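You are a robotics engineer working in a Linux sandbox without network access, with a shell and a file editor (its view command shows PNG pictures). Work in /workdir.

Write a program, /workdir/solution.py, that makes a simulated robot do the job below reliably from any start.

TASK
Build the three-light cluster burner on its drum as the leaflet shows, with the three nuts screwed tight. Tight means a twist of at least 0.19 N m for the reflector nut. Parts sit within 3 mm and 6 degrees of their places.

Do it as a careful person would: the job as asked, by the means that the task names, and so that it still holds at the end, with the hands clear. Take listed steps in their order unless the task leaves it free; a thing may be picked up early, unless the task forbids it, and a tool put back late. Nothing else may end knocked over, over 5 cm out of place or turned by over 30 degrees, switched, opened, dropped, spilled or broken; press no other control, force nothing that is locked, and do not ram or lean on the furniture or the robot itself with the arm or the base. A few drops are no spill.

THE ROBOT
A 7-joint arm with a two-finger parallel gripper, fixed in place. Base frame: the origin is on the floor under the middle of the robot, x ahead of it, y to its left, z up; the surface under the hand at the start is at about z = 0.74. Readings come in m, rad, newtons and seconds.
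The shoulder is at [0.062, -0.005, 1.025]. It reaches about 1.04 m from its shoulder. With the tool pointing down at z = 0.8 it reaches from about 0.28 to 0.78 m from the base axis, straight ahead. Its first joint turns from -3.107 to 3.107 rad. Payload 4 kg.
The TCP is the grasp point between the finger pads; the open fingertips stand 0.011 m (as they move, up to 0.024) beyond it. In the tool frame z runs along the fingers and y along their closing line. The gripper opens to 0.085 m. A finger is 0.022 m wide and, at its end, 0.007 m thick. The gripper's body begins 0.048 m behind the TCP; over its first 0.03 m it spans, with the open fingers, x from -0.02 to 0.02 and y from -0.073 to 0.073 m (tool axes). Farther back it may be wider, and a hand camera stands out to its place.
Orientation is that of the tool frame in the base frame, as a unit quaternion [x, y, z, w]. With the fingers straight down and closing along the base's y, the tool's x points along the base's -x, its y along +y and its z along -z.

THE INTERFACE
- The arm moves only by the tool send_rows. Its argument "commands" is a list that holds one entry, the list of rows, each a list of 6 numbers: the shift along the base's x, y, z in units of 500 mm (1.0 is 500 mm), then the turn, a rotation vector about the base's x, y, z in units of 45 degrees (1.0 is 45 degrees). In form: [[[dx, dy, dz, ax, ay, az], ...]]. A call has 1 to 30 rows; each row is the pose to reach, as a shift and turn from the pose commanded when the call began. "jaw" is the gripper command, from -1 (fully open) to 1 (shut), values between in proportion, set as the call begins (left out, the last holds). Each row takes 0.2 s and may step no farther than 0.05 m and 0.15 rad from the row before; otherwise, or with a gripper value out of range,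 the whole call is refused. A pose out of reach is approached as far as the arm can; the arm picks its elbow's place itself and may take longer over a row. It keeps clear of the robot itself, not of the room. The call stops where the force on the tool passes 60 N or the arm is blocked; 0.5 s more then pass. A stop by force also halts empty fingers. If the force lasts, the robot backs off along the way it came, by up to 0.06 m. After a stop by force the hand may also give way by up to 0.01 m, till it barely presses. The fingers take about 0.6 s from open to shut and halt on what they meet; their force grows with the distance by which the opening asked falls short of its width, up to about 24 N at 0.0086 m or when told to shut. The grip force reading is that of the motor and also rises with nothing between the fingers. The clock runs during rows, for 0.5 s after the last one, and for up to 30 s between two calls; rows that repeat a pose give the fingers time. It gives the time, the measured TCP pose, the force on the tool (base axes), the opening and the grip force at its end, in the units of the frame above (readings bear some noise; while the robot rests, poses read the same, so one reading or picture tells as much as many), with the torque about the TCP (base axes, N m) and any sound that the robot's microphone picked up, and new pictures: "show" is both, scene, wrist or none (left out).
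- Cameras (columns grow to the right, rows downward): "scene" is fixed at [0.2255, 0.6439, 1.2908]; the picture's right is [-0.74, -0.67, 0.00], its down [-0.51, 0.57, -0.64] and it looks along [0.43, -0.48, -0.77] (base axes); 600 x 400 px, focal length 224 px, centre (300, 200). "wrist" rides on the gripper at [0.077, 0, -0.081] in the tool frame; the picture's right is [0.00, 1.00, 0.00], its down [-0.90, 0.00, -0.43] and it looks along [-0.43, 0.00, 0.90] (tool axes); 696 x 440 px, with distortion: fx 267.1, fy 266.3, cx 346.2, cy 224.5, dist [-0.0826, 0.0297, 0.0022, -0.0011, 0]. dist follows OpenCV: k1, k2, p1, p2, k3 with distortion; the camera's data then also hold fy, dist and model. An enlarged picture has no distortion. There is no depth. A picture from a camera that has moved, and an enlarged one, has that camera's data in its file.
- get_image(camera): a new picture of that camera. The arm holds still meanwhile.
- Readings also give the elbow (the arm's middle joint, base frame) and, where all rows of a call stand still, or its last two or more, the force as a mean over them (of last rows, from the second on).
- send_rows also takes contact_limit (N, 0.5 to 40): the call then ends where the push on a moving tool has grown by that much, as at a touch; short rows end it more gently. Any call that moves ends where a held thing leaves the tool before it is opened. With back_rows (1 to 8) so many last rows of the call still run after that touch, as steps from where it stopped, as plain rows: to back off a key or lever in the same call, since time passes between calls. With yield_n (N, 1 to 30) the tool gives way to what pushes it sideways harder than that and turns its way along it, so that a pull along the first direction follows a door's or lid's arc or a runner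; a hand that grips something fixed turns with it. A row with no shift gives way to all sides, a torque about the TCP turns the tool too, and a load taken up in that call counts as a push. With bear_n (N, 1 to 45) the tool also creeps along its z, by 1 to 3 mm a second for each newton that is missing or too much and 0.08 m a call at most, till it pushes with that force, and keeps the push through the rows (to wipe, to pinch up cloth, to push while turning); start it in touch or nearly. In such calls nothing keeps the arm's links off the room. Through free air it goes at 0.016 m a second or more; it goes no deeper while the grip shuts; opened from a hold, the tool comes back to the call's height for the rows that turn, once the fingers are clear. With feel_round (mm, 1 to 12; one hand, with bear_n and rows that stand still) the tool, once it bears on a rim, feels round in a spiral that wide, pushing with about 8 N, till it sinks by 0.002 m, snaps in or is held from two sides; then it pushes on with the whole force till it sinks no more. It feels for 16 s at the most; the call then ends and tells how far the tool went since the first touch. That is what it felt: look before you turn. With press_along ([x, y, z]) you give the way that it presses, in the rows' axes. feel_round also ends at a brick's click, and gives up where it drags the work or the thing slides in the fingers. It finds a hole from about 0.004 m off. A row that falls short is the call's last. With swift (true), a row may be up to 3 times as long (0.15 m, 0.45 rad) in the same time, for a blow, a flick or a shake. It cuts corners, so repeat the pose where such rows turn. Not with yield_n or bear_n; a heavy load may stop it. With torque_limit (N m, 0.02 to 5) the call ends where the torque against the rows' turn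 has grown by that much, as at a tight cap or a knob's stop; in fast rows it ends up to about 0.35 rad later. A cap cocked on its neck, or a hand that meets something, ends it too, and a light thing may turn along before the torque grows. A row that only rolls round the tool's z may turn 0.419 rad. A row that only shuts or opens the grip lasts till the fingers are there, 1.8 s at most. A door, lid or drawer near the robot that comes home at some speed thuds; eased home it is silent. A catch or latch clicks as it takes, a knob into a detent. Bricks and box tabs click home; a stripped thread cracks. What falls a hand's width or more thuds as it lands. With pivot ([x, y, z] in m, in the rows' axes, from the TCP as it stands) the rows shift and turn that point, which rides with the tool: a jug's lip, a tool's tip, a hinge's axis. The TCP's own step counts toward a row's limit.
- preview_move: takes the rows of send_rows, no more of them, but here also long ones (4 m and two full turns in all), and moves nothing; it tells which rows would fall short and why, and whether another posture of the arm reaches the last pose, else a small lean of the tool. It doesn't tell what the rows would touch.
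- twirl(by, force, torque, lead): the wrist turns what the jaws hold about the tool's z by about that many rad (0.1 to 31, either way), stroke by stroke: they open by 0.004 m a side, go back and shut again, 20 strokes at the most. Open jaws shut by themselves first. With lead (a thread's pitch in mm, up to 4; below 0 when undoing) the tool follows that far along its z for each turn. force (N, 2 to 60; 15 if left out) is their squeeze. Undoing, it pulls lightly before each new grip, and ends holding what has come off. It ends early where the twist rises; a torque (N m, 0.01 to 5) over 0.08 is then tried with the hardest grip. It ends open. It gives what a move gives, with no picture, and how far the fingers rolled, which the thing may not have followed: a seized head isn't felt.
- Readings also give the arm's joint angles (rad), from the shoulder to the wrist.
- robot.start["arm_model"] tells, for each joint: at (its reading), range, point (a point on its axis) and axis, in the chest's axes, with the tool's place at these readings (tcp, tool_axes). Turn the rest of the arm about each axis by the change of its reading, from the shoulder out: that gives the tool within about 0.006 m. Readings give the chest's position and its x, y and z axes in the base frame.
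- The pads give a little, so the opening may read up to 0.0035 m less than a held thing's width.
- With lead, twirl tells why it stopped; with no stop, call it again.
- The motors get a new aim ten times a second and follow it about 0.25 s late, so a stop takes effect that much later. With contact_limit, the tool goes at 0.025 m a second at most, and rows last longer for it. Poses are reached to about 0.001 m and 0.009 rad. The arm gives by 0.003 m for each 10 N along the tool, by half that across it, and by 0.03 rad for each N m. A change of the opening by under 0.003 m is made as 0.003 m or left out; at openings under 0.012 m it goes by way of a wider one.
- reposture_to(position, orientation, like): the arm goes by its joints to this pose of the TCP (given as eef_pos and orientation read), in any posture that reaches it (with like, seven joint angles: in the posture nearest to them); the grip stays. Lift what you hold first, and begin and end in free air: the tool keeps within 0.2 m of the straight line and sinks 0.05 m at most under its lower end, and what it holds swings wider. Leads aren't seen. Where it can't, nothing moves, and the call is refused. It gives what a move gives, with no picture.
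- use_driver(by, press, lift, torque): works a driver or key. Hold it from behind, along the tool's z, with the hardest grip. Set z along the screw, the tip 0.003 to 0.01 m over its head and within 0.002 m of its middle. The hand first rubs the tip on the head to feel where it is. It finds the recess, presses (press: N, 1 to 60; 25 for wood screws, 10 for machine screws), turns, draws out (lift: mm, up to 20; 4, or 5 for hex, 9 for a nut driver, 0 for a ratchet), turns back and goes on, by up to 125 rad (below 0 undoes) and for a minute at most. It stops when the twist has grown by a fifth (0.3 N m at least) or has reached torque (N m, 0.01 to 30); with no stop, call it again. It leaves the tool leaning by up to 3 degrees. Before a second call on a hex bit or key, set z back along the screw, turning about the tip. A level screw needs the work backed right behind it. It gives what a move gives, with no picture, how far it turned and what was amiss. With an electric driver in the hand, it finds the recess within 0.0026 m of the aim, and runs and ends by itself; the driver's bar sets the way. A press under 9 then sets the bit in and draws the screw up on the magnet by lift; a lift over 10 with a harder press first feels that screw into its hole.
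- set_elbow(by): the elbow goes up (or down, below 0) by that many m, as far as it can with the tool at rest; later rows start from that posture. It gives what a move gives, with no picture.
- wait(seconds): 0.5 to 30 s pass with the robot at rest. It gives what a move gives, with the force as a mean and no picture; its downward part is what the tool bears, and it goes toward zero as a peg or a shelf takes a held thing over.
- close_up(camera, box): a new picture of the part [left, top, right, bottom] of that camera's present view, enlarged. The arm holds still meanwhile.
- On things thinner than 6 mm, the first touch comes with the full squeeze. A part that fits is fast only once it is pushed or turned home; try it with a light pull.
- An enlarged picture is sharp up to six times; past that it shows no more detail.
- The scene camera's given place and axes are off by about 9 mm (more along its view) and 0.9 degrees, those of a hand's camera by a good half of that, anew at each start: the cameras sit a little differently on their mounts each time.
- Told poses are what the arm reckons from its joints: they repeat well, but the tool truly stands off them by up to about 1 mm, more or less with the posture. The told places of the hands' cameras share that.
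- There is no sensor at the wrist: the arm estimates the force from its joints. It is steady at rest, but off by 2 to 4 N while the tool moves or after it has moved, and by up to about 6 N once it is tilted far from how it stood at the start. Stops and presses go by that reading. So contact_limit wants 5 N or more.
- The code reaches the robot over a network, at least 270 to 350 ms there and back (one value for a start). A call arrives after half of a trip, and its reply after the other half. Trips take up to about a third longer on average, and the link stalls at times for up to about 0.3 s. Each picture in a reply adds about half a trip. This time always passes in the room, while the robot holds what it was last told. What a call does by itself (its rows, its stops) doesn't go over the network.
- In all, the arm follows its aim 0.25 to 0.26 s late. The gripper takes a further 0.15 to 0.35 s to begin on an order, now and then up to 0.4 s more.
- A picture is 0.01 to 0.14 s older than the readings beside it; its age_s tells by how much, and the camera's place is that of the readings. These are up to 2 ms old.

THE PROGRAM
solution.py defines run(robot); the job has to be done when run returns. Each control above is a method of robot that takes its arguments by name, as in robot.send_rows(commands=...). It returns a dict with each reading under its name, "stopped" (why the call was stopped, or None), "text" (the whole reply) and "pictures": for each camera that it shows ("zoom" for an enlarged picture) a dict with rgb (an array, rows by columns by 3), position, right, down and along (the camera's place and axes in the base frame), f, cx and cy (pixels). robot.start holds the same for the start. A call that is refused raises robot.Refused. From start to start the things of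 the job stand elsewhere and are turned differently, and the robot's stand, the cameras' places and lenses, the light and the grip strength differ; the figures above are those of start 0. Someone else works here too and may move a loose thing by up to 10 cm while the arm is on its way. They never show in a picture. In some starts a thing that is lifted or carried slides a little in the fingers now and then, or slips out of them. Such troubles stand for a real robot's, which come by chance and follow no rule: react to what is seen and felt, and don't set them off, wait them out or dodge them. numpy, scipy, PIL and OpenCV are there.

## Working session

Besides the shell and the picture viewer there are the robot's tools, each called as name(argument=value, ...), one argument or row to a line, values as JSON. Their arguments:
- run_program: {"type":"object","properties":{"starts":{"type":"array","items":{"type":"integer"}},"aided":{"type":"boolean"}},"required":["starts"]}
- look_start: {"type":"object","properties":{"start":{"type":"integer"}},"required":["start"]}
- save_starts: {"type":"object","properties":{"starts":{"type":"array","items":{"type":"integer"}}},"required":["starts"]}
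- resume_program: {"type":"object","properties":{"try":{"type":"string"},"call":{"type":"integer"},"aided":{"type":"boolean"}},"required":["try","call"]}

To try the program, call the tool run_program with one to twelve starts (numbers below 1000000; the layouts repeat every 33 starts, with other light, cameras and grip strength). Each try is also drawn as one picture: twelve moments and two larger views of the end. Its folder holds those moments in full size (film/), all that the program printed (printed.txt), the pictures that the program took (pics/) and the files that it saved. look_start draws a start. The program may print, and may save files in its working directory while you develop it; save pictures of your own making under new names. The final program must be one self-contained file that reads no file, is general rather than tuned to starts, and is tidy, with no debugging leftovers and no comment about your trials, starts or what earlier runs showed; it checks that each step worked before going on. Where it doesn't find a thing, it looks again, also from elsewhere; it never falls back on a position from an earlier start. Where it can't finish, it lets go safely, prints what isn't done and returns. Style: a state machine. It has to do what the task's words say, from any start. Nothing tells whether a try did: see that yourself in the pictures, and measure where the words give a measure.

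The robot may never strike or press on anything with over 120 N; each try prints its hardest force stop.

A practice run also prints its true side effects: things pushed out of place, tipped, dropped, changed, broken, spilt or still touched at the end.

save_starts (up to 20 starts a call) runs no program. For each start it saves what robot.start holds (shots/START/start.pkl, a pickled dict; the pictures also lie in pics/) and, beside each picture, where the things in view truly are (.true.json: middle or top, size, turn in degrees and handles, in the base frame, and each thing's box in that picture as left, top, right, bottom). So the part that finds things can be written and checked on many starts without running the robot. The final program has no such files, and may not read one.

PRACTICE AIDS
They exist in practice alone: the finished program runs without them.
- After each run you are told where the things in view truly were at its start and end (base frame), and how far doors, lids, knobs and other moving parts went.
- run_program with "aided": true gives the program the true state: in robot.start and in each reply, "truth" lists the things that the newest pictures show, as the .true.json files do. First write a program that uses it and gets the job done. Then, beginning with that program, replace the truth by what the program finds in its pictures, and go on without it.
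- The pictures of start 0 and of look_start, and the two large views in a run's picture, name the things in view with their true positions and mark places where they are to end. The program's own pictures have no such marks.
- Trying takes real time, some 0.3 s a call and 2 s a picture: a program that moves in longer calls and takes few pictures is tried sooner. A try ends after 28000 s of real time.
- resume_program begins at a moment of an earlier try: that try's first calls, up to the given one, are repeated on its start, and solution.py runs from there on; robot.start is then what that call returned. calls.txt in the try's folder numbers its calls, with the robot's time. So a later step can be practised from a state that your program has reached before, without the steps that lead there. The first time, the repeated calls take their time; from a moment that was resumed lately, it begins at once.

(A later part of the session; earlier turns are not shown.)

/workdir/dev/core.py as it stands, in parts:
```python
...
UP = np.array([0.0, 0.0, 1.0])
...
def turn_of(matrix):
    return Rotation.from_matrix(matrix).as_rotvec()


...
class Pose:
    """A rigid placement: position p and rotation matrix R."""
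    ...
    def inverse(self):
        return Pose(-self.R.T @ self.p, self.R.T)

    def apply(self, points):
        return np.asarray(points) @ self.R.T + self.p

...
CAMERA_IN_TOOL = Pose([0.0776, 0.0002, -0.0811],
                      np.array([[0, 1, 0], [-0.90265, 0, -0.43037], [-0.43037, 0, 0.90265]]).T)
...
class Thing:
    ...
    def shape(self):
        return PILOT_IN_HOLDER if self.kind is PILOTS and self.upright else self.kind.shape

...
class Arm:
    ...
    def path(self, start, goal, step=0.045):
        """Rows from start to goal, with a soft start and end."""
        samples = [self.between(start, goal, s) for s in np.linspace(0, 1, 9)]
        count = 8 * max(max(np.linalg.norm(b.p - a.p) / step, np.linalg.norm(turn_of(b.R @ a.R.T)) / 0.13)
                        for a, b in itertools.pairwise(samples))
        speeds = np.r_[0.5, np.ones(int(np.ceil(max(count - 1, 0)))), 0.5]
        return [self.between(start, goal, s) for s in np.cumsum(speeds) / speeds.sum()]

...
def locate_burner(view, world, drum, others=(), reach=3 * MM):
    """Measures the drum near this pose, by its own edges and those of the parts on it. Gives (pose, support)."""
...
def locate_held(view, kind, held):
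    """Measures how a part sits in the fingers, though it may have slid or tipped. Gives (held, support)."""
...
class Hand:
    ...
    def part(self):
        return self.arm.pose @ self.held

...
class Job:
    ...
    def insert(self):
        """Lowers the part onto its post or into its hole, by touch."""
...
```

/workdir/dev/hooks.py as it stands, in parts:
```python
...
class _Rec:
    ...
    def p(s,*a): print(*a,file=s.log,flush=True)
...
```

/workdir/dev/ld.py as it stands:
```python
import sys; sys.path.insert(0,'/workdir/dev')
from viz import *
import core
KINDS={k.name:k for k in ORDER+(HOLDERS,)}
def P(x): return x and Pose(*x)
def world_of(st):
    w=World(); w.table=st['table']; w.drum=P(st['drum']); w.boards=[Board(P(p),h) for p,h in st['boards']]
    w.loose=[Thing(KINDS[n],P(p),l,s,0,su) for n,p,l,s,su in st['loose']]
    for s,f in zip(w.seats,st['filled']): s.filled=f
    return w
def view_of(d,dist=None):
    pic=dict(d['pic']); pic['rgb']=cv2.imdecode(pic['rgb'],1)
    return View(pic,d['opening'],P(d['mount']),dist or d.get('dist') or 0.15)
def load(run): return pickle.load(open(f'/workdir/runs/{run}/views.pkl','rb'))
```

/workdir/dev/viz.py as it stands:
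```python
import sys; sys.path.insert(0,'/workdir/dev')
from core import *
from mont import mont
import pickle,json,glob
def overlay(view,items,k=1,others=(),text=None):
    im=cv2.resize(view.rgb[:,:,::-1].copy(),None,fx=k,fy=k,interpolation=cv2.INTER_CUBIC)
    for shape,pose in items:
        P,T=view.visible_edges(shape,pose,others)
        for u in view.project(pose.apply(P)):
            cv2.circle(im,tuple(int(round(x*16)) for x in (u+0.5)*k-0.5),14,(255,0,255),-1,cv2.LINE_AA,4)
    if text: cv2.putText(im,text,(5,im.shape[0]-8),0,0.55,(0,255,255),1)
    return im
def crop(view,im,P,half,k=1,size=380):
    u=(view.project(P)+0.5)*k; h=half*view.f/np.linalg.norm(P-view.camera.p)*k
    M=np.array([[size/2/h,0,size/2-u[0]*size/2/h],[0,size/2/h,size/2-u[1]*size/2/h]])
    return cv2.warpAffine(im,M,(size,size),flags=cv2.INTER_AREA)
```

```bash
cd /workdir && python - <<'E'
import sys; sys.path.insert(0,'dev')
from ld import *
for f in sorted(glob.glob('shots/*/start.pkl'),key=lambda f:int(f.split('/')[1])):
    s=pickle.load(open(f,'rb')); p=s['pictures']['wrist']
    tool=Pose(s['eef_pos'],Rotation.from_quat(s['orientation']).as_matrix())
    cam=Pose(p['position'],np.array([p['right'],p['down'],p['along']]).T)
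    c=tool.inverse()@cam
    print(f.split('/')[1],np.round(c.p*1e3,1),np.round(np.degrees(turn_of(c.R@CAMERA_IN_TOOL.R.T)),2),round(p['f'],1),p['cx'],p['cy'],end=' | ' if int(f.split('/')[1])%2==0 else '\n')
E
```

```text
0 [ 77.6   0.2 -81.1] [-0.09 -0.   -0.03] 267.1 346.2 224.5 | 1 [ 77.5   0.3 -81.2] [0.03 0.07 0.04] 267.1 346.2 224.5
2 [ 77.9   0.4 -81.2] [ 0.02 -0.    0.04] 267.1 346.2 224.5 | 3 [ 77.5   0.2 -81.1] [-0.02  0.   -0.05] 267.1 346.2 224.5
4 [ 77.4   0.1 -81.1] [ 0.08  0.02 -0.07] 267.1 346.2 224.5 | 5 [ 77.4   0.2 -80.9] [-0.01 -0.01 -0.09] 267.1 346.2 224.5
6 [ 77.6   0.3 -81.1] [-0.01 -0.04 -0.08] 267.1 346.2 224.5 | 7 [ 77.3   0.3 -81.1] [-0.04 -0.04 -0.02] 267.1 346.2 224.5
8 [ 77.8   0.1 -81.1] [ 0.02 -0.03 -0.01] 267.1 346.2 224.5 | 9 [ 77.6   0.  -81.1] [ 0.07 -0.1   0.08] 267.1 346.2 224.5
10 [ 77.8   0.5 -81.1] [-0.05 -0.06  0.11] 267.1 346.2 224.5 | 11 [ 77.7   0.2 -81.2] [-0.11 -0.03  0.03] 267.1 346.2 224.5
12 [ 77.5   0.1 -81.1] [ 0.12  0.03 -0.12] 267.1 346.2 224.5 | 13 [ 79.9   0.1 -80. ] [-0.1   0.09 -0.08] 267.1 346.2 224.5
14 [ 77.4   0.1 -81.1] [-0.04 -0.01 -0.01] 267.1 346.2 224.5 | 15 [ 77.6   0.1 -81.2] [ 0.14  0.03 -0.07] 267.1 346.2 224.5
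16 [ 77.6   0.3 -81. ] [ 0.   -0.12  0.05] 267.1 346.2 224.5 | 17 [ 77.5   0.3 -81.3] [-0.04  0.04 -0.05] 267.1 346.2 224.5
18 [ 77.4   0.1 -81.2] [-0.03  0.05  0.01] 267.1 346.2 224.5 | 19 [ 77.6   0.3 -81.3] [-0.09 -0.02  0.08] 267.1 346.2 224.5
20 [ 77.5   0.2 -81.2] [-0.2  -0.04 -0.06] 267.1 346.2 224.5 | 21 [ 77.4   0.1 -81. ] [-0.06  0.    0.06] 267.1 346.2 224.5
22 [ 77.4   0.2 -81.1] [ 0.02  0.08 -0.08] 267.1 346.2 224.5 | 23 [ 77.3   0.3 -81.2] [-0.07 -0.06 -0.01] 267.1 346.2 224.5
24 [ 77.3   0.5 -81.5] [ 0.03 -0.03 -0.  ] 267.1 346.2 224.5 | 25 [ 77.7   0.5 -81. ] [ 0.02 -0.01  0.08] 267.1 346.2 224.5
26 [ 77.6   0.3 -81.1] [0.04 0.01 0.08] 267.1 346.2 224.5 | 27 [ 77.6   0.2 -81.2] [ 0.06  0.02 -0.09] 267.1 346.2 224.5
28 [ 77.6   0.2 -81.2] [-0.02  0.01  0.09] 267.1 346.2 224.5 | 29 [ 77.3   0.2 -80.7] [-0.02  0.   -0.02] 267.1 346.2 224.5
30 [ 77.8   0.3 -81.3] [ 0.1  -0.02 -0.08] 267.1 346.2 224.5 | 31 [ 77.3   0.4 -81. ] [-0.09 -0.01  0.09] 267.1 346.2 224.5
32 [ 77.4   0.1 -81. ] [-0.02  0.08 -0.08] 267.1 346.2 224.5 | 33 [ 77.5   0.2 -81.2] [0.05 0.04 0.15] 267.1 346.2 224.5
34 [ 77.2   0.  -81.1] [ 0.02  0.03 -0.06] 267.1 346.2 224.5 | 35 [ 77.8   0.5 -81.2] [ 0.01 -0.01  0.01] 267.1 346.2 224.5
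36 [ 77.6   0.4 -81.1] [ 0.03 -0.    0.04] 267.1 346.2 224.5 | 37 [ 77.9   0.4 -81.1] [ 0.04 -0.05  0.06] 267.1 346.2 224.5
38 [ 77.6   0.3 -81.2] [ 0.02 -0.    0.02] 267.1 346.2 224.5 | 39 [ 77.6   0.3 -81.2] [-0.03  0.08 -0.06] 267.1 346.2 224.5
```

```bash
cd /workdir && cat > dev/k2.py <<'E'
from ld import *
def near(tr,name,p):
    c=[x for x in tr if name.split()[-1] in x['name']]
    return min(c,key=lambda x:np.linalg.norm(np.array(x['centre'])-p)) if c else None
for run in sys.argv[1:]:
    D=load(run); print(run,'mount',np.round(D[-1]['mount'][0]*1e3,1),np.round(np.degrees(turn_of(D[-1]['mount'][1])),2))
    seen=set()
    for d,e in zip(D,D[1:]):
        st=e['state']
        if d['tag']=='carry' and st['seat'] not in seen:
            seen.add(st['seat'])
            w=world_of(d['state']); k=KINDS[d['state']['kind']]; v=view_of(d)
            held,sc=locate_held(v,k,P(d['state']['held'])); part=v.tool@held
            m=part.apply(UP*k.shape.height/2); t=near(d['truth'],k.name,m)
            dr,sc2=locate_burner(v,w,w.drum,[(k.shape,part)])
            seatp=(dr@Pose(w.seats[d['state']['seat']].offset)).apply(UP*k.shape.height/2)
            later=[near(x['truth'],k.name,seatp) for x in D if x['tag']=='check' and x['state']['seat']==d['state']['seat']]
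            print('  ',k.name[:6],'held err',np.round((m-t['centre'])*1e3,1),'seat err',later and later[-1] and np.round((seatp-later[-1]['centre'])*1e3,1))
E
cd dev; python k2.py 020_start13 020_start22
```

```text
020_start13 mount [2.  9.4 3.4] [ 0.53 -0.11 -0.51]
   spacer held err [-0.5  0.1 -1. ] seat err [-0.3  0.4 -0.2]
   spacer held err [-0.4 -0.1 -0.1] seat err [-0.3  0.6 -0.2]
   spacer held err [-0.1  0.6  0. ] seat err [-0.7  0.4 -0.2]
   reflec held err [-0.4  0.3  0.7] seat err [-0.5  1.7 -0.2]
   nut held err [-0.5  0.7 -0.8] seat err [-0.1  0.3 -0.2]
   nut held err [ 0.2  0.6 -0.1] seat err [-0.   0.7 -0.2]
   nut held err [-0.8  0.7 -0.7] seat err [-0.5  0.5 -0.2]
   pilot  held err [0.4 0.9 2.9] seat err [-0.9  1.2 -0.2]
   nozzle held err [ 0.   0.2 -0. ] seat err [-0.1  0.  -0.2]
   nozzle held err [ 0.1 -0.2 -3.6] seat err [ 0.7  1.  -0.2]
   nozzle held err [ 0.1  0.1 -0.3] seat err [ 0.7  0.5 -0.2]
   mantle held err [-0.8 -0.4 -1.2] seat err [-1.3  0.1 -0.2]
   mantle held err [-0.7 -1.7 -2.1] seat err [-0.4 -0.3 -0.2]
   mantle held err [-0.7 -0.4 -1. ] seat err [-6.5 -4.5 -0.2]
020_start22 mount [-0.1 -4.5 15.2] [-0.21  0.29 -0.01]
   spacer held err [-1.  -1.2  0.7] seat err [-1.6 -1.1  0.6]
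   spacer held err [-0.4 -0.6  1.2] seat err [-1.1 -1.1  0.6]
   spacer held err [-1.7 -0.7  0.1] seat err [-1.7 -0.6  0.6]
   reflec held err [-1.1 -1.2  1.1] seat err [-1.6 -1.   0.6]
   nut held err [-1.4 -0.6  0.2] seat err [-1.5 -0.8  0.6]
   nut held err [-0.9 -0.9  1.1] seat err [-0.5 -1.3  0.6]
   nut held err [-1.  -0.8  1. ] seat err [-0.8 -0.6  0.6]
   pilot  held err [-0.9 -0.8 -1.5] seat err [-1.4 -1.   0.6]
   nozzle held err [-1.1 -1.   0.8] seat err [-1.4 -0.9  0.6]
   nozzle held err [-0.4 -0.4  0.8] seat err [-0.3 -0.1  0.6]
   nozzle held err [-0.7 -0.7  1.1] seat err [-0.4 -0.4  0.6]
   mantle held err [-0.9 -1.3  0.4] seat err [-0.9 -0.8  0.6]
   mantle held err [-0.8 -1.7  0.3] seat err [-1.5 -1.3  0.6]
   mantle held err [-0.9 -0.6  0.1] seat err [-1.8 -0.7  0.6]
```

```bash
cd /workdir && cat > dev/lg.sh <<'E'
#!/bin/bash
# dev/lg.sh RUN FROM_PATTERN LINES
sed -n "/$2/,\$p" /workdir/runs/$1/log.txt | sed "s/np.float64//g; s/'time: [0-9.]*', //; s/'joint angles: [^']*', //; s/'grasp_force: [^']*', //; s/'stopped: stopped in row \([0-9]*\): the force on the tool changed.*/contact row \1/; s/ mount .*//" | cut -c1-${4:-200} | head -$3
E
chmod +x dev/lg.sh; n=$(grep -n "^pick.*mantle" runs/020_start13/log.txt | tail -1 | cut -d: -f2 | cut -c1-10); dev/lg.sh 020_start13 "^$n" 26; echo; n=$(grep -n "^pick.*mantle" runs/020_start27/log.txt | tail -2 | head -1 | cut -d: -f2 | cut -c1-10); dev/lg.sh 020_start27 "^$n" 30
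```

```text
pick n 424 t1414 [0.0, 0.4, 0.0, 2.1, -0.0, 0.6, 0.0] mantle at [409.3, 1.9, 769.8] lean -0 tilt 0 open 42 cost 0.0
   lower {'step': 0.004} short -0.2 xy [0.2, -0.3] F [0.3, -0.9, 3.3]
carry n 431 t1429  
   locate_held ([-2.3, -0.4, -0.5], [-0.0, 1.4, 0.0], (0.62), 'open', 27.6)
   locate_burner ([0.7, -0.5, 0.0], -1.1, 0.67)
insert n 433 t1432 [0.6, 0.7, -0.1, 1.4, 0.1, 1.1, -0.1] 
   call 438 send_rows {'contact_limit': 7} | ['force: [-0.7, -0.4, 1.2]', 'opening: 0.0276', "joints allow a turn about the tool's z of: [3.491, -3.665]", "stopped in row 7: the force on the tool chan
   lower {} short 12.1 xy [-0.0, 0.3] F [-0.7, -0.4, 1.2]
   RETRY it did not go on
carry n 439 t1442  
   locate_held ([-0.2, -0.1, 0.1], [0.1, -0.6, -0.0], (0.61), 'open', 27.6)
   locate_burner ([0.2, -0.1, 0.0], 0.1, 0.65)
insert n 441 t1444 [0.6, 0.7, -0.1, 1.4, 0.1, 1.1, -0.1] 
   call 444 send_rows {'contact_limit': 7} | ['force: [-1.2, -0.8, 2.5]', 'opening: 0.0276', "joints allow a turn about the tool's z of: [3.665, -3.665]", "stopped in row 8: the force on the tool chan
   lower {} short 12.2 xy [0.8, 0.9] F [-1.2, -0.8, 2.5]
   call 445 send_rows {'bear_n': 8, 'feel_round': 3, 'press_along': [0, 0, -1]} | ['force: [-0.9, -1.3, 2.4]', 'mean force: [-1.34, -0.45, 8.3]', 'opening: 0.0276', "joints allow a turn about the tool
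   lower {} short 3.0 xy [0.0, 0.6] F [-2.0, -1.6, 6.7]
step_back n 447 t1468  
check n 448 t1470  
   locate_burner ([-0.4, 0.3, 0.0], 0.3, 0.66)
   height_on_seat (-2.8, 0.28)
   locate_burner ([-0.3, 0.6, 0.0], 0.8, 0.63)
   height_on_seat (9.2, 0.28)
   RETRY it is not on its seat
search n 451 t1473  
take_stock n 454 t1478 

pick n 428 t1543 [-0.1, 0.9, 0.2, 1.1, -0.2, 1.1, -1.1] mantle at [666.2, -127.4, 753.3] lean 60 tilt -36 open 42 cost 0.6
   lower {'step': 0.004} short -0.5 xy [0.1, 0.6] F [1.1, 1.5, -1.9]
carry n 435 t1563  
   locate_held ([-0.8, -0.1, -0.6], [-0.5, -3.9, -0.0], (0.66), 'open', 26.7)
   locate_burner ([0.0, 0.1, 0.0], -0.1, 0.67)
park n 437 t1568  
   locate_held ([0.0, -0.0, -0.0], [0.1, -0.0, -0.0], (0.66), 'open', 26.7)
   lower {} short 1.2 xy [-0.1, -0.1] F [-1.1, 1.1, 2.4]
   RETRY a mantle was put down for now
choose n 445 t1588 [-0.5, 1.6, -1.4, 1.0, 0.5, 1.8, 1.9] 
approach n 445 t1588  
   untangle ([-0.5, 1.6, -1.4, 1.0, 0.5, 1.8, 1.9], 't1588') ([0.2, 0.0, -0.2, 2.0, 0.0, 0.4, -0.0], 't1599')
   observe 0s gone 1 [('mantle', [477, 147, 770], '', 0.7, '')] [0.1, -0.0, 0.0]
pick n 450 t1601 [0.2, 0.2, -0.1, 2.2, 0.1, 0.5, -0.1] mantle at [477.2, 146.6, 770.1] lean 0 tilt 0 open 42 cost 0.0
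   lower {'step': 0.004} short 0.3 xy [-0.2, -0.6] F [-1.4, 0.8, -1.0]
carry n 455 t1613  
   locate_held ([-4.0, -0.8, 5.3], [2.6, 9.5, 0.2], (0.54), 'open', 26.7)
   locate_burner ([0.1, -0.2, 0.0], -0.1, 0.62)
   locate_held ([0.7, 0.3, -1.3], [-0.5, -0.7, 0.0], (0.56), 'open', 26.7)
   locate_burner ([-0.1, 0.0, 0.0], -0.0, 0.64)
insert n 459 t1618 [0.5, 1.0, -0.1, 0.8, 0.2, 1.5, -0.0] 
   lower {} short 3.8 xy [0.2, 0.8] F [-3.2, 1.7, 5.7]
step_back n 465 t1630  
check n 466 t1632  
   locate_burner ([1.1, -0.1, 0.0], 1.9, 0.51)
   height_on_seat (-1.8, 0.04)
   locate_burner ([-1.1, -0.1, 0.0], -2.0, 0.63)
   height_on_seat (9.2, 0.09)
   RETRY it is not on its seat
search n 469 t1636  
```

```bash
cd /workdir && cat > dev/sv.py <<'E'
# sv.py RUN n1 n2 ... : montage of recorded views
from ld import *
D=load(sys.argv[1]); ims=[]
for n in map(int,sys.argv[2:]):
    d=min(D,key=lambda d:abs(d['n']-n)); v=view_of(d)
    im=cv2.resize(v.rgb[:,:,::-1],(600,int(600*v.size[1]/v.size[0])),interpolation=cv2.INTER_AREA).copy()
    cv2.putText(im,'%d %s'%(d['n'],d['tag']),(5,18),0,0.6,(0,255,255),1); ims.append(im)
    print(d['n'],d['tag'],[(x['name'][-6:],x['centre'],x['tilt']) for x in d['truth'] if x['centre'][2]>0.83 and 'leaf' not in x['name']] if d['truth'] else '')
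h=max(i.shape[0] for i in ims); ims=[np.pad(i,((0,h-i.shape[0]),(0,0),(0,0))) for i in ims]
if len(ims)%2: ims.append(ims[0]*0)
cv2.imwrite('/workdir/m.png',np.vstack([np.hstack(ims[i:i+2]) for i in range(0,len(ims),2)]))
E
cd dev; python sv.py 020_start27 457 459 467 469; cp ../m.png ../m2.png;  python sv.py 020_start13 441 449 451
```

```text
457 carry [('mantle', [0.579, 0.401, 0.855], 0), ('mantle', [0.654, 0.375, 0.855], 0), ('mantle', [0.572, 0.309, 0.889], 0)]
459 carry [('mantle', [0.579, 0.401, 0.855], 0), ('mantle', [0.654, 0.375, 0.855], 0), ('mantle', [0.579, 0.314, 0.893], 10)]
467 check [('mantle', [0.579, 0.401, 0.855], 0), ('mantle', [0.654, 0.375, 0.855], 0), ('mantle', [0.609, 0.339, 0.852], 55)]
469 check [('mantle', [0.579, 0.401, 0.855], 0), ('mantle', [0.654, 0.375, 0.855], 0), ('mantle', [0.609, 0.339, 0.852], 55)]
441 carry [('mantle', [0.57, 0.39, 0.855], 0), ('mantle', [0.49, 0.326, 0.885], 2), ('mantle', [0.494, 0.417, 0.855], 0)]
449 check [('mantle', [0.57, 0.39, 0.855], 0), ('mantle', [0.514, 0.343, 0.855], 10), ('mantle', [0.494, 0.417, 0.855], 0)]
451 check [('mantle', [0.57, 0.39, 0.855], 0), ('mantle', [0.514, 0.343, 0.855], 10), ('mantle', [0.494, 0.417, 0.855], 0)]
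```

View /workdir/m2.png

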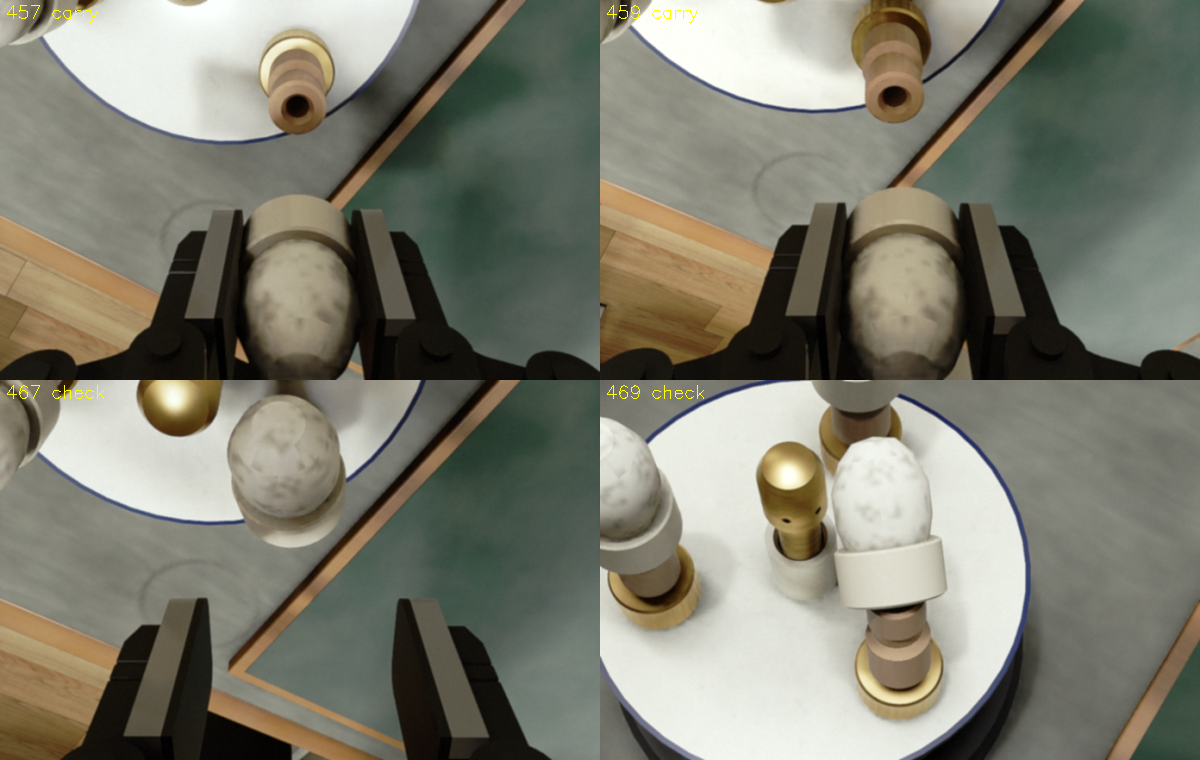

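View /workdir/m.png

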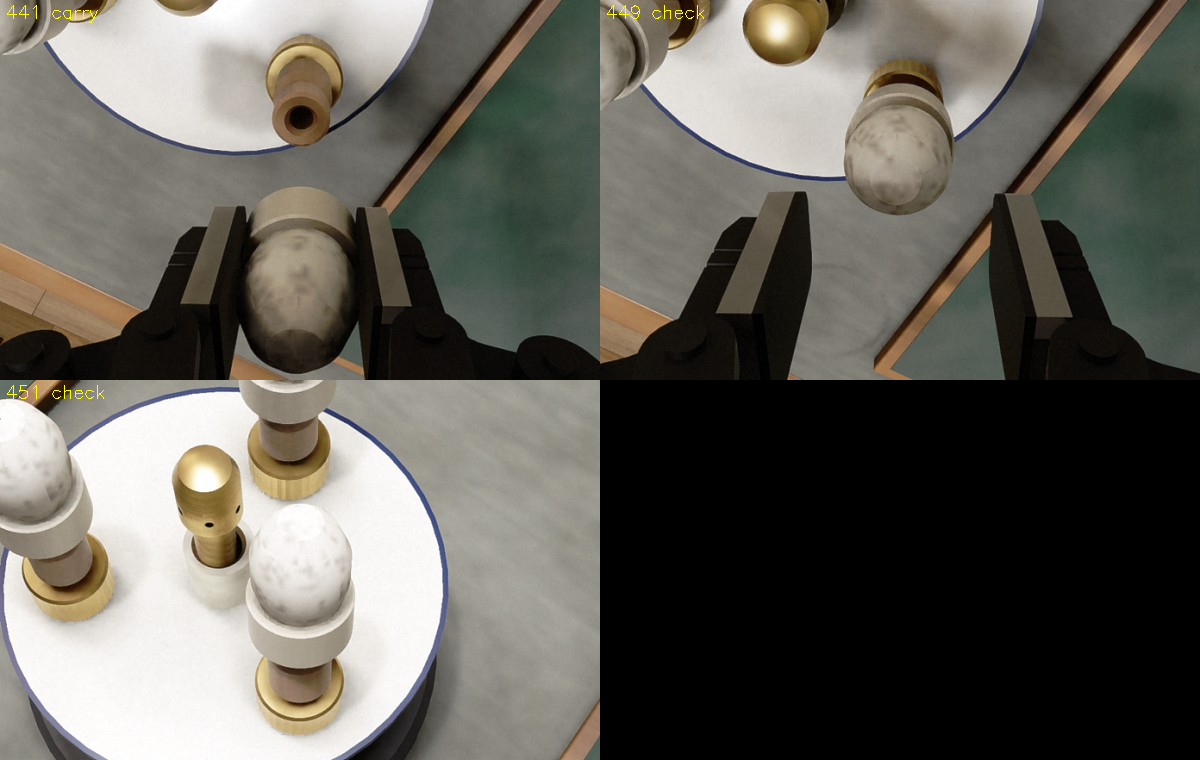

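```bash
cd /workdir; wc -l src/*.py; cat src/a_head.py src/b_shapes.py src/c_vision.py
```

```text
   91 src/a_head.py
  101 src/b_shapes.py
  191 src/c_vision.py
  141 src/d_world.py
  179 src/e_arm.py
  233 src/f_plan.py
   95 src/g_see.py
  209 src/h_find.py
  469 src/i_job.py
 1709 total
"""Builds the three-light cluster burner on its drum.

Order, as on the leaflet: three spacer sleeves, the reflector, three nuts (screwed
tight), the pilot tube, three clay nozzles, three mantles.

All parts are turned shapes, so one edge fit finds them on the table, in the fingers
and on the drum. The hand camera's mounting is calibrated on the drum first.
Lengths are in metres, except the outlines of the parts, which are in millimetres.
"""
import functools
import itertools
from dataclasses import dataclass, field, replace

import cv2
import numpy as np
from scipy.spatial import ConvexHull
from scipy.spatial.transform import Rotation

MM = 1e-3
UP = np.array([0.0, 0.0, 1.0])
THIRDS = np.arange(3) * 2 * np.pi / 3


# ---------------------------------------------------------------- geometry

def turn(vector):
    return Rotation.from_rotvec(vector).as_matrix()


def turn_of(matrix):
    return Rotation.from_matrix(matrix).as_rotvec()


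def unit(v):
    return v / (np.linalg.norm(v, axis=-1, keepdims=True) + 1e-12)


def heading(angle):
    return np.stack([np.cos(angle), np.sin(angle), np.zeros_like(angle)], -1)


def angle_between(a, b):
    return float(np.arccos(np.clip(unit(a) @ unit(b), -1, 1)))


def swing(a, b):
    """The shortest turn that takes direction a to direction b."""
    axis = np.cross(a, b)
    if np.linalg.norm(axis) < 1e-9:
        axis = np.cross(a, [0.6, 0.8, 0.0])
    return turn(unit(axis) * angle_between(a, b))


def gap_xy(a, b):
    return float(np.hypot(a[0] - b[0], a[1] - b[1]))


class Pose:
    """A rigid placement: position p and rotation matrix R."""

    def __init__(self, p=(0, 0, 0), R=np.eye(3)):
        self.p = np.array(p, float)
        self.R = np.array(R, float)

    def __matmul__(self, other):
        return Pose(self.p + self.R @ other.p, self.R @ other.R)

    def inverse(self):
        return Pose(-self.R.T @ self.p, self.R.T)

    def apply(self, points):
        return np.asarray(points) @ self.R.T + self.p

    def local(self, points):
        return (np.asarray(points) - self.p) @ self.R

    def shifted(self, by):
        return Pose(self.p + by, self.R)

    def turned(self, rotation, about):
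        return Pose(about + rotation @ (self.p - about), rotation @ self.R)

    def toward(self, other, share):
        return Pose(self.p + share * (other.p - self.p),
                    turn(share * turn_of(other.R @ self.R.T)) @ self.R)

    @property
    def axis(self):
        return self.R[:, 2]


# ---------------------------------------------------------------- shapes

class Turned:
    """A solid of revolution. Its outline runs up the outside and down the bore."""

    GRID = 0.1

    def __init__(self, outline, at=(0, 0, 0), hollow=False):
        o = np.array(outline, float)
        self.at = np.array(at, float)
        self.hollow = hollow
        self.outline = o * MM
        self.solid = np.zeros((int(o[:, 1].max() / self.GRID) + 3, int(o[:, 0].max() / self.GRID) + 3), np.uint8)
        cv2.fillPoly(self.solid, [np.round(o / self.GRID + [0, 1]).astype(np.int32)], 1)
        along = unit(np.roll(o, -1, 0) - o)
        outward = np.c_[along[:, 1], -along[:, 0]] * (-1 if hollow else 1)
        rings, walls = [], []
        for i, (r, h) in enumerate(o):
            if r > 0:
                a = np.linspace(0, 2 * np.pi, int(26 + r), endpoint=False)
                faces = [n[0] * heading(a) + n[1] * UP for n in (outward[i], outward[i - 1])]
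                rings.append(np.c_[r * heading(a) * MM + h * MM * UP + self.at, heading(a + np.pi / 2), *faces])
            step = o[(i + 1) % len(o)] - o[i]
            if not hollow and step[1] > 1.4:
                count = int(np.linalg.norm(step) / 1.4)
                for share in (np.arange(count) + 0.5) / count:
                    walls.append([*(o[i] + share * step) * MM, *outward[i]])
        points, tangents, self.face_above, self.face_below = np.hsplit(np.vstack(rings), 4)
        self.rings = np.c_[points, tangents, unit(self.face_above + self.face_below)]
        self.sharp = (self.face_above * self.face_below).sum(1) < 0.87
        self.walls = np.array(walls).reshape(-1, 4)

    def contains(self, points):
        q = (points - self.at) / (self.GRID * MM)
        r = np.minimum(np.hypot(q[..., 0], q[..., 1]) + 0.5, self.solid.shape[1] - 1).astype(int)
        h = np.clip(q[..., 2] + 1.5, 0, self.solid.shape[0] - 1).astype(int)
        return self.solid[h, r] > 0

    def slices(self):
        """Rows of (point on the axis, radius) that cover the body."""
        radii = [np.flatnonzero(row)[-1] if row.any() else None for row in self.solid]
        bands = []
        for h, r in ((h, r) for h, r in enumerate(radii) if r is not None):
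            if not bands or h - bands[-1][0] > 70 or abs(r - bands[-1][2]) > 20:
                bands.append([h, h, r])
            bands[-1][1:] = h, max(r, bands[-1][2])
        return np.array([[*self.at + (h - 1) * self.GRID * MM * UP, r * self.GRID * MM] for _, h, r in bands])

    def edges(self, eye):
        """Rows of (point, tangent, outward normal): the sharp rings, and the contour seen from eye."""
        sight = eye - self.rings[:, :3]
        rows = [self.rings[self.sharp | ((sight * self.face_above).sum(1) * (sight * self.face_below).sum(1) < 0)]]
        e = eye - self.at
        r, h, nr, nh = self.walls.T
        cosine = (r - nh * (e[2] - h) / nr) / max(np.hypot(e[0], e[1]), 1e-6)
        r, h, nr, nh, cosine = (v[np.abs(cosine) < 0.97, None] for v in (r, h, nr, nh, cosine))
        for side in (-1, 1):
            out = heading(np.arctan2(e[1], e[0]) + side * np.arccos(cosine[:, 0]))
            rows.append(np.c_[r * out + h * UP + self.at, nr * UP - nh * out, nr * out + nh * UP])
        return np.vstack(rows)


class Shape:
    """Turned bodies joined into one rigid thing; hollow bodies are holes through it."""

    def __init__(self, *bodies):
        self.bodies = bodies
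        self.height = max(b.outline[:, 1].max() for b in bodies)
        self.radius = bodies[0].outline[:, 0].max()
        self.slices = np.vstack([b.slices() for b in bodies if not b.hollow])

    def contains(self, points):
        inside = np.zeros(points.shape[:-1], bool)
        for body in self.bodies:
            inside = inside & ~body.contains(points) if body.hollow else inside | body.contains(points)
        return inside

    def edges(self, eye):
        return np.vstack([b.edges(eye) for b in self.bodies])


POSTS = 0.046 * heading(THIRDS)
THIRD_OF_A_TURN = [turn(angle * UP) for angle in np.radians(np.arange(-60, 60, 3))]
POST = [(3.1, 34), (6.2, 34), (6.2, 66.7), (5.3, 68.5), (5.3, 80.1), (4.4, 81), (3.1, 81)]
DRUM = Shape(Turned([(0, 0), (73.9, 0), (73.9, 9.8), (71, 12.6), (59, 12.6), (59, 34), (7.5, 34), (6.3, 32.8),
                     (6.3, 22), (0, 22)]), *[Turned(POST, at) for at in POSTS])
SLEEVE = Shape(Turned([(6.7, 1), (7.65, 0), (9.6, 0), (10, 0.5), (10, 19.5), (9.6, 20), (7.65, 20), (6.7, 19)]))
REFLECTOR = Shape(Turned([(7.1, 0), (70, 0), (70, 3), (68.5, 4), (10.5, 4), (10.5, 24), (7.9, 24), (7.1, 23)]),
                  *[Turned([(0, 0), (6.7, 0), (6.7, 4), (0, 4)], at, hollow=True) for at in POSTS])
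NUT = Shape(Turned([(6.6, 0.7), (7.15, 0), (12.2, 0), (13, 0.8), (13, 11.2), (12.2, 12), (7.15, 12), (6.6, 11.3)]))
PILOT = Shape(Turned([(0, 0), (5, 0), (5.9, 1), (5.9, 74), (9, 74), (9, 88.4), (8.3, 90.4), (6.8, 92.1),
                      (3.5, 93.7), (0, 94)]))
HOLDER = Shape(Turned([(7.7, 0), (14, 0), (14, 24), (7.7, 24)]))
PILOT_IN_HOLDER = Shape(*HOLDER.bodies, *PILOT.bodies)
NOZZLE = Shape(Turned([(5.5, 1), (6.5, 0), (8.5, 0), (9, 0.5), (9, 14), (6.95, 17), (6.95, 19.8), (8, 22), (8, 31),
                       (7, 32), (4.5, 32), (2.8, 30.3), (2.8, 13), (5.5, 13)]))
MANTLE = Shape(Turned([(8.4, 1), (9.4, 0), (13.5, 0), (14, 0.5), (14, 12.9), (13.4, 13.4), (11.1, 13.4),
                       (11.4, 15.5), (12.5, 19.7), (12.6, 27.4), (11.1, 31.5), (9.6, 34.8), (7, 37.6), (4, 39.2),
                       (0, 40), (0, 11), (8.4, 11)]))


# ---------------------------------------------------------------- pictures and the edge fit

RAY_STEPS = 0.4 * MM * 1.105 ** np.arange(60)
FINGER_STEPS = np.arange(0.07, 0.15, 0.002)
DIRECTIONS = heading(np.arange(12) * np.pi / 12)[:, :2]
CAMERA_IN_TOOL = Pose([0.0776, 0.0002, -0.0811],
                      np.array([[0, 1, 0], [-0.90265, 0, -0.43037], [-0.43037, 0, 0.90265]]).T)


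def fingertip(opening):
    """How far the fingertips stand beyond the TCP."""
    return np.sqrt(0.057 ** 2 - (opening / 2 - 0.005) ** 2) - 0.0324


def clarity(xx, xy, yy, nx, ny):
    """0 to 1: how clearly an edge runs across the normal (nx, ny), given the products of the colour slopes."""
    across = np.maximum(xx * nx * nx + 2 * xy * nx * ny + yy * ny * ny, 0)
    clear = np.maximum(np.sqrt(across) - 1.5 * np.sqrt(np.maximum(xx + yy - across, 0)) - 0.5, 0)
    return clear / (clear + 6)


class Fingers:
    """The gripper as a thing that hides others, in the tool's frame."""

    def __init__(self, opening):
        self.half, self.tip = opening / 2, fingertip(opening)

    def contains(self, points):
        x, out, back = np.abs(points[..., 0]), np.abs(points[..., 1]) - self.half, self.tip - points[..., 2]
        return (out > 0.0008) & (out < 0.009 + 0.5 * back) & (back > -0.001) & (x < 0.0125)


class View:
    """An undistorted picture of the hand camera, with its colour gradients."""

    def __init__(self, picture, opening, mount, distance):
        self.rgb = picture["rgb"]
        self.scale = picture["f"] / distance
        self.f, self.centre = picture["f"], np.array([picture["cx"], picture["cy"]])
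        self.size = np.array(self.rgb.shape[1::-1])
        axes = np.array([picture["right"], picture["down"], picture["along"]]).T
        self.told = Pose(picture["position"], Rotation.from_matrix(axes).as_matrix())
        self.camera = self.told @ mount
        self.tool = self.told @ CAMERA_IN_TOOL.inverse()
        self.fingers = Fingers(opening)
        smooth = cv2.GaussianBlur(np.log(self.rgb.astype(np.float32) + 25) * 120, (0, 0), 0.9)
        self.tones = smooth @ np.float32([[0.1, 0.1, 0.1], [1, -1, 0], [0.5, 0.5, -1]]).T / 120
        gx, gy = cv2.Sobel(smooth, -1, 1, 0) / 8, cv2.Sobel(smooth, -1, 0, 1) / 8
        self.tensor = np.dstack([(gx * gx).sum(-1), (gx * gy).sum(-1), (gy * gy).sum(-1)])

    def remounted(self, mount):
        self.camera = self.told @ mount
        return self

    def pixel(self, in_camera):
        return self.centre + self.f * in_camera[..., :2] / np.maximum(in_camera[..., 2:], 1e-3)

    def project(self, points):
        return self.pixel(self.camera.local(points))

    def shows(self, pixels, margin=2):
        return np.all((pixels > margin) & (pixels < self.size - 1 - margin), -1)

    def on_level(self, pixels, z):
        """Where the rays through these pixels meet the level z."""
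        rays = np.concatenate([(pixels - self.centre) / self.f, np.ones_like(pixels[..., :1])], -1) @ self.camera.R.T
        return self.camera.p + rays * ((z - self.camera.p[2]) / np.minimum(rays[..., 2:], -1e-3))

    def sample(self, image, pixels):
        return cv2.remap(image, pixels.astype(np.float32), None, cv2.INTER_LINEAR)

    def edge_strength(self, pixels, normals):
        return clarity(*np.moveaxis(self.sample(self.tensor, pixels), -1, 0), normals[..., 0], normals[..., 1])

    def responses(self):
        """The edge strength near every pixel, for each of the DIRECTIONS."""
        near = np.ones((2 * int(0.4 * MM * self.scale) + 1,) * 2)
        maps = [clarity(*cv2.split(self.tensor), float(x), float(y)) for x, y in DIRECTIONS]
        return np.stack([np.pad(cv2.dilate(m, near)[1:-1, 1:-1], 1) for m in maps])

    def behind_fingers(self, points):
        eye = self.tool.local(self.camera.p)
        sight = self.tool.local(points) - eye
        shares = np.minimum(FINGER_STEPS / np.linalg.norm(sight, axis=1, keepdims=True), 1)
        return self.fingers.contains(eye + shares[..., None] * sight[:, None]).any(1)

    def visible_edges(self, shape, pose, others=(), fingers=True):
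        """Points and tangents, in the shape's frame, of its edges that this view shows."""
        eye = pose.local(self.camera.p)
        rows = shape.edges(eye)
        rows = rows[self.shows(self.project(pose.apply(rows[:, :3])))]
        start = rows[:, :3] + 0.25 * MM * rows[:, 6:]
        rays = start[:, None] + unit(eye - start)[:, None] * RAY_STEPS[:, None]
        hidden = shape.contains(rays).any(1)
        rows, rays = rows[~hidden], pose.apply(rays[~hidden])
        hidden = self.behind_fingers(rays[:, 0]) & fingers
        for other, place in others:
            hidden |= other.contains(place.local(rays)).any(1)
        return rows[~hidden, :3], rows[~hidden, 3:6]

    def outline(self, in_camera, points, tangents):
        """Pixels and unit normals of edge points of a shape that stands at in_camera."""
        pixels = self.pixel(in_camera.apply(points))
        along = unit(self.pixel(in_camera.apply(points + 1e-4 * tangents)) - pixels)
        return pixels, np.c_[-along[:, 1], along[:, 0]]

    def support(self, pose, points, tangents):
        """0 to 1: how well the picture bears out these edges of a shape at this pose."""
        if len(points) < 20:
            return 0.0
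        pixels, normals = self.outline(self.camera.inverse() @ pose, points, tangents)
        slack = max(0.7, 0.15 * MM * self.f / np.linalg.norm(pose.p - self.camera.p))
        across = pixels[:, None] + np.linspace(-slack, slack, 5)[:, None] * normals[:, None]
        return float(self.edge_strength(across, normals[:, None]).max(1).mean())


def solve_edges(sightings, place, spread, reach):
    """Finds the parameters x for which modelled edges lie on the pictures' edges.

    sightings: (view, points, tangents); place(x): the shape's pose in each view's camera;
    spread: how far each parameter may be expected from zero; reach: search width in metres.
    """
    spread = np.asarray(spread, float)
    x = np.zeros(len(spread))
    for width in (reach, reach / 3):
        poses = place(x)
        nudged = [place(x + 1e-5 * e) for e in np.eye(len(x))]
        blocks = []
        for k, (view, points, tangents) in enumerate(sightings):
            if len(points) < 8:
                continue
            pixels, normals = view.outline(poses[k], points, tangents)
            span = max(width * view.f / np.linalg.norm(poses[k].p), 3.0)
            offsets = np.arange(-np.ceil(span), np.ceil(span) + 0.25, 0.5)
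            s = view.edge_strength(pixels[:, None] + offsets[:, None] * normals[:, None], normals[:, None])
            left, middle, right = s[:, :-2], s[:, 1:-1], s[:, 2:]
            peaks = np.where((middle > left) & (middle >= right), middle, 0)
            where = offsets[1:-1] + 0.25 * np.clip((left - right) / np.minimum(left + right - 2 * middle, -1e-6), -1, 1)
            slope = np.stack([((view.pixel(n[k].apply(points)) - pixels) * normals).sum(1) for n in nudged], 1) / 1e-5
            blocks.append((peaks ** 2, where, slope * spread, span))
        step = np.zeros(len(x))
        for share in np.geomspace(0.5, 0.12, 9):
            lhs, rhs = np.eye(len(x)), -x / spread
            for peaks, where, slope, span in blocks:
                sigma = max(share * span, 0.8)
                near = peaks * np.exp(-0.5 * ((where - (slope @ step)[:, None]) / sigma) ** 2)
                total = near.sum(1)
                weight = total / (total + 0.08) / (sigma ** 2 * 4)
                lhs = lhs + slope.T @ (slope * weight[:, None])
                rhs = rhs + slope.T @ (weight * (near * where).sum(1) / (total + 1e-9))
            step = np.linalg.solve(lhs, rhs)
        x = x + step * spread
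    return x


def support(view, shape, pose, others=()):
    return view.support(pose, *view.visible_edges(shape, pose, others))


def slide(view, shape, pose, shifts, others=()):
    """Scores the shape at each of these shifts from its pose."""
    points, tangents = view.visible_edges(shape, pose, others)
    if len(points) < 20:
        return np.zeros(len(shifts))
    keep = slice(None, None, max(1, len(points) // 110))
    pixels, normals = view.outline(view.camera.inverse() @ pose, points[keep], tangents[keep])
    middle = pose.apply(points.mean(0))
    strides = [1, view.size[0]]
    cells = np.rint(pixels).astype(int) @ strides + np.abs(normals @ DIRECTIONS.T).argmax(1) * view.size.prod()
    offsets = np.rint(view.project(middle + shifts) - view.project(middle)).astype(int) @ strides
    return view.responses.take(cells[:, None] + offsets, mode="clip").mean(0)


def grid(half, step, axes=np.eye(3)[:2]):
    ticks = np.arange(-round(half / step), round(half / step) + 1) * step
    return np.stack(np.meshgrid(ticks, ticks), -1).reshape(-1, 2) @ np.asarray(axes)


def fit(views, shape, pose, spread, reach=1.5 * MM, frame=np.eye(3), others=()):
    """Refines a pose. spread: expected error along and about the axes of frame."""
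    middle = pose.apply(UP * shape.height / 2)

    def moved(x):
        return pose.turned(turn(frame @ x[3:]), middle).shifted(frame @ x[:3])

    sightings = [(v, *v.visible_edges(shape, pose, others)) for v in views]
    inward = [v.camera.inverse() for v in views]
    return moved(solve_edges(sightings, lambda x: [i @ moved(x) for i in inward], np.maximum(spread, 1e-7), reach))
```

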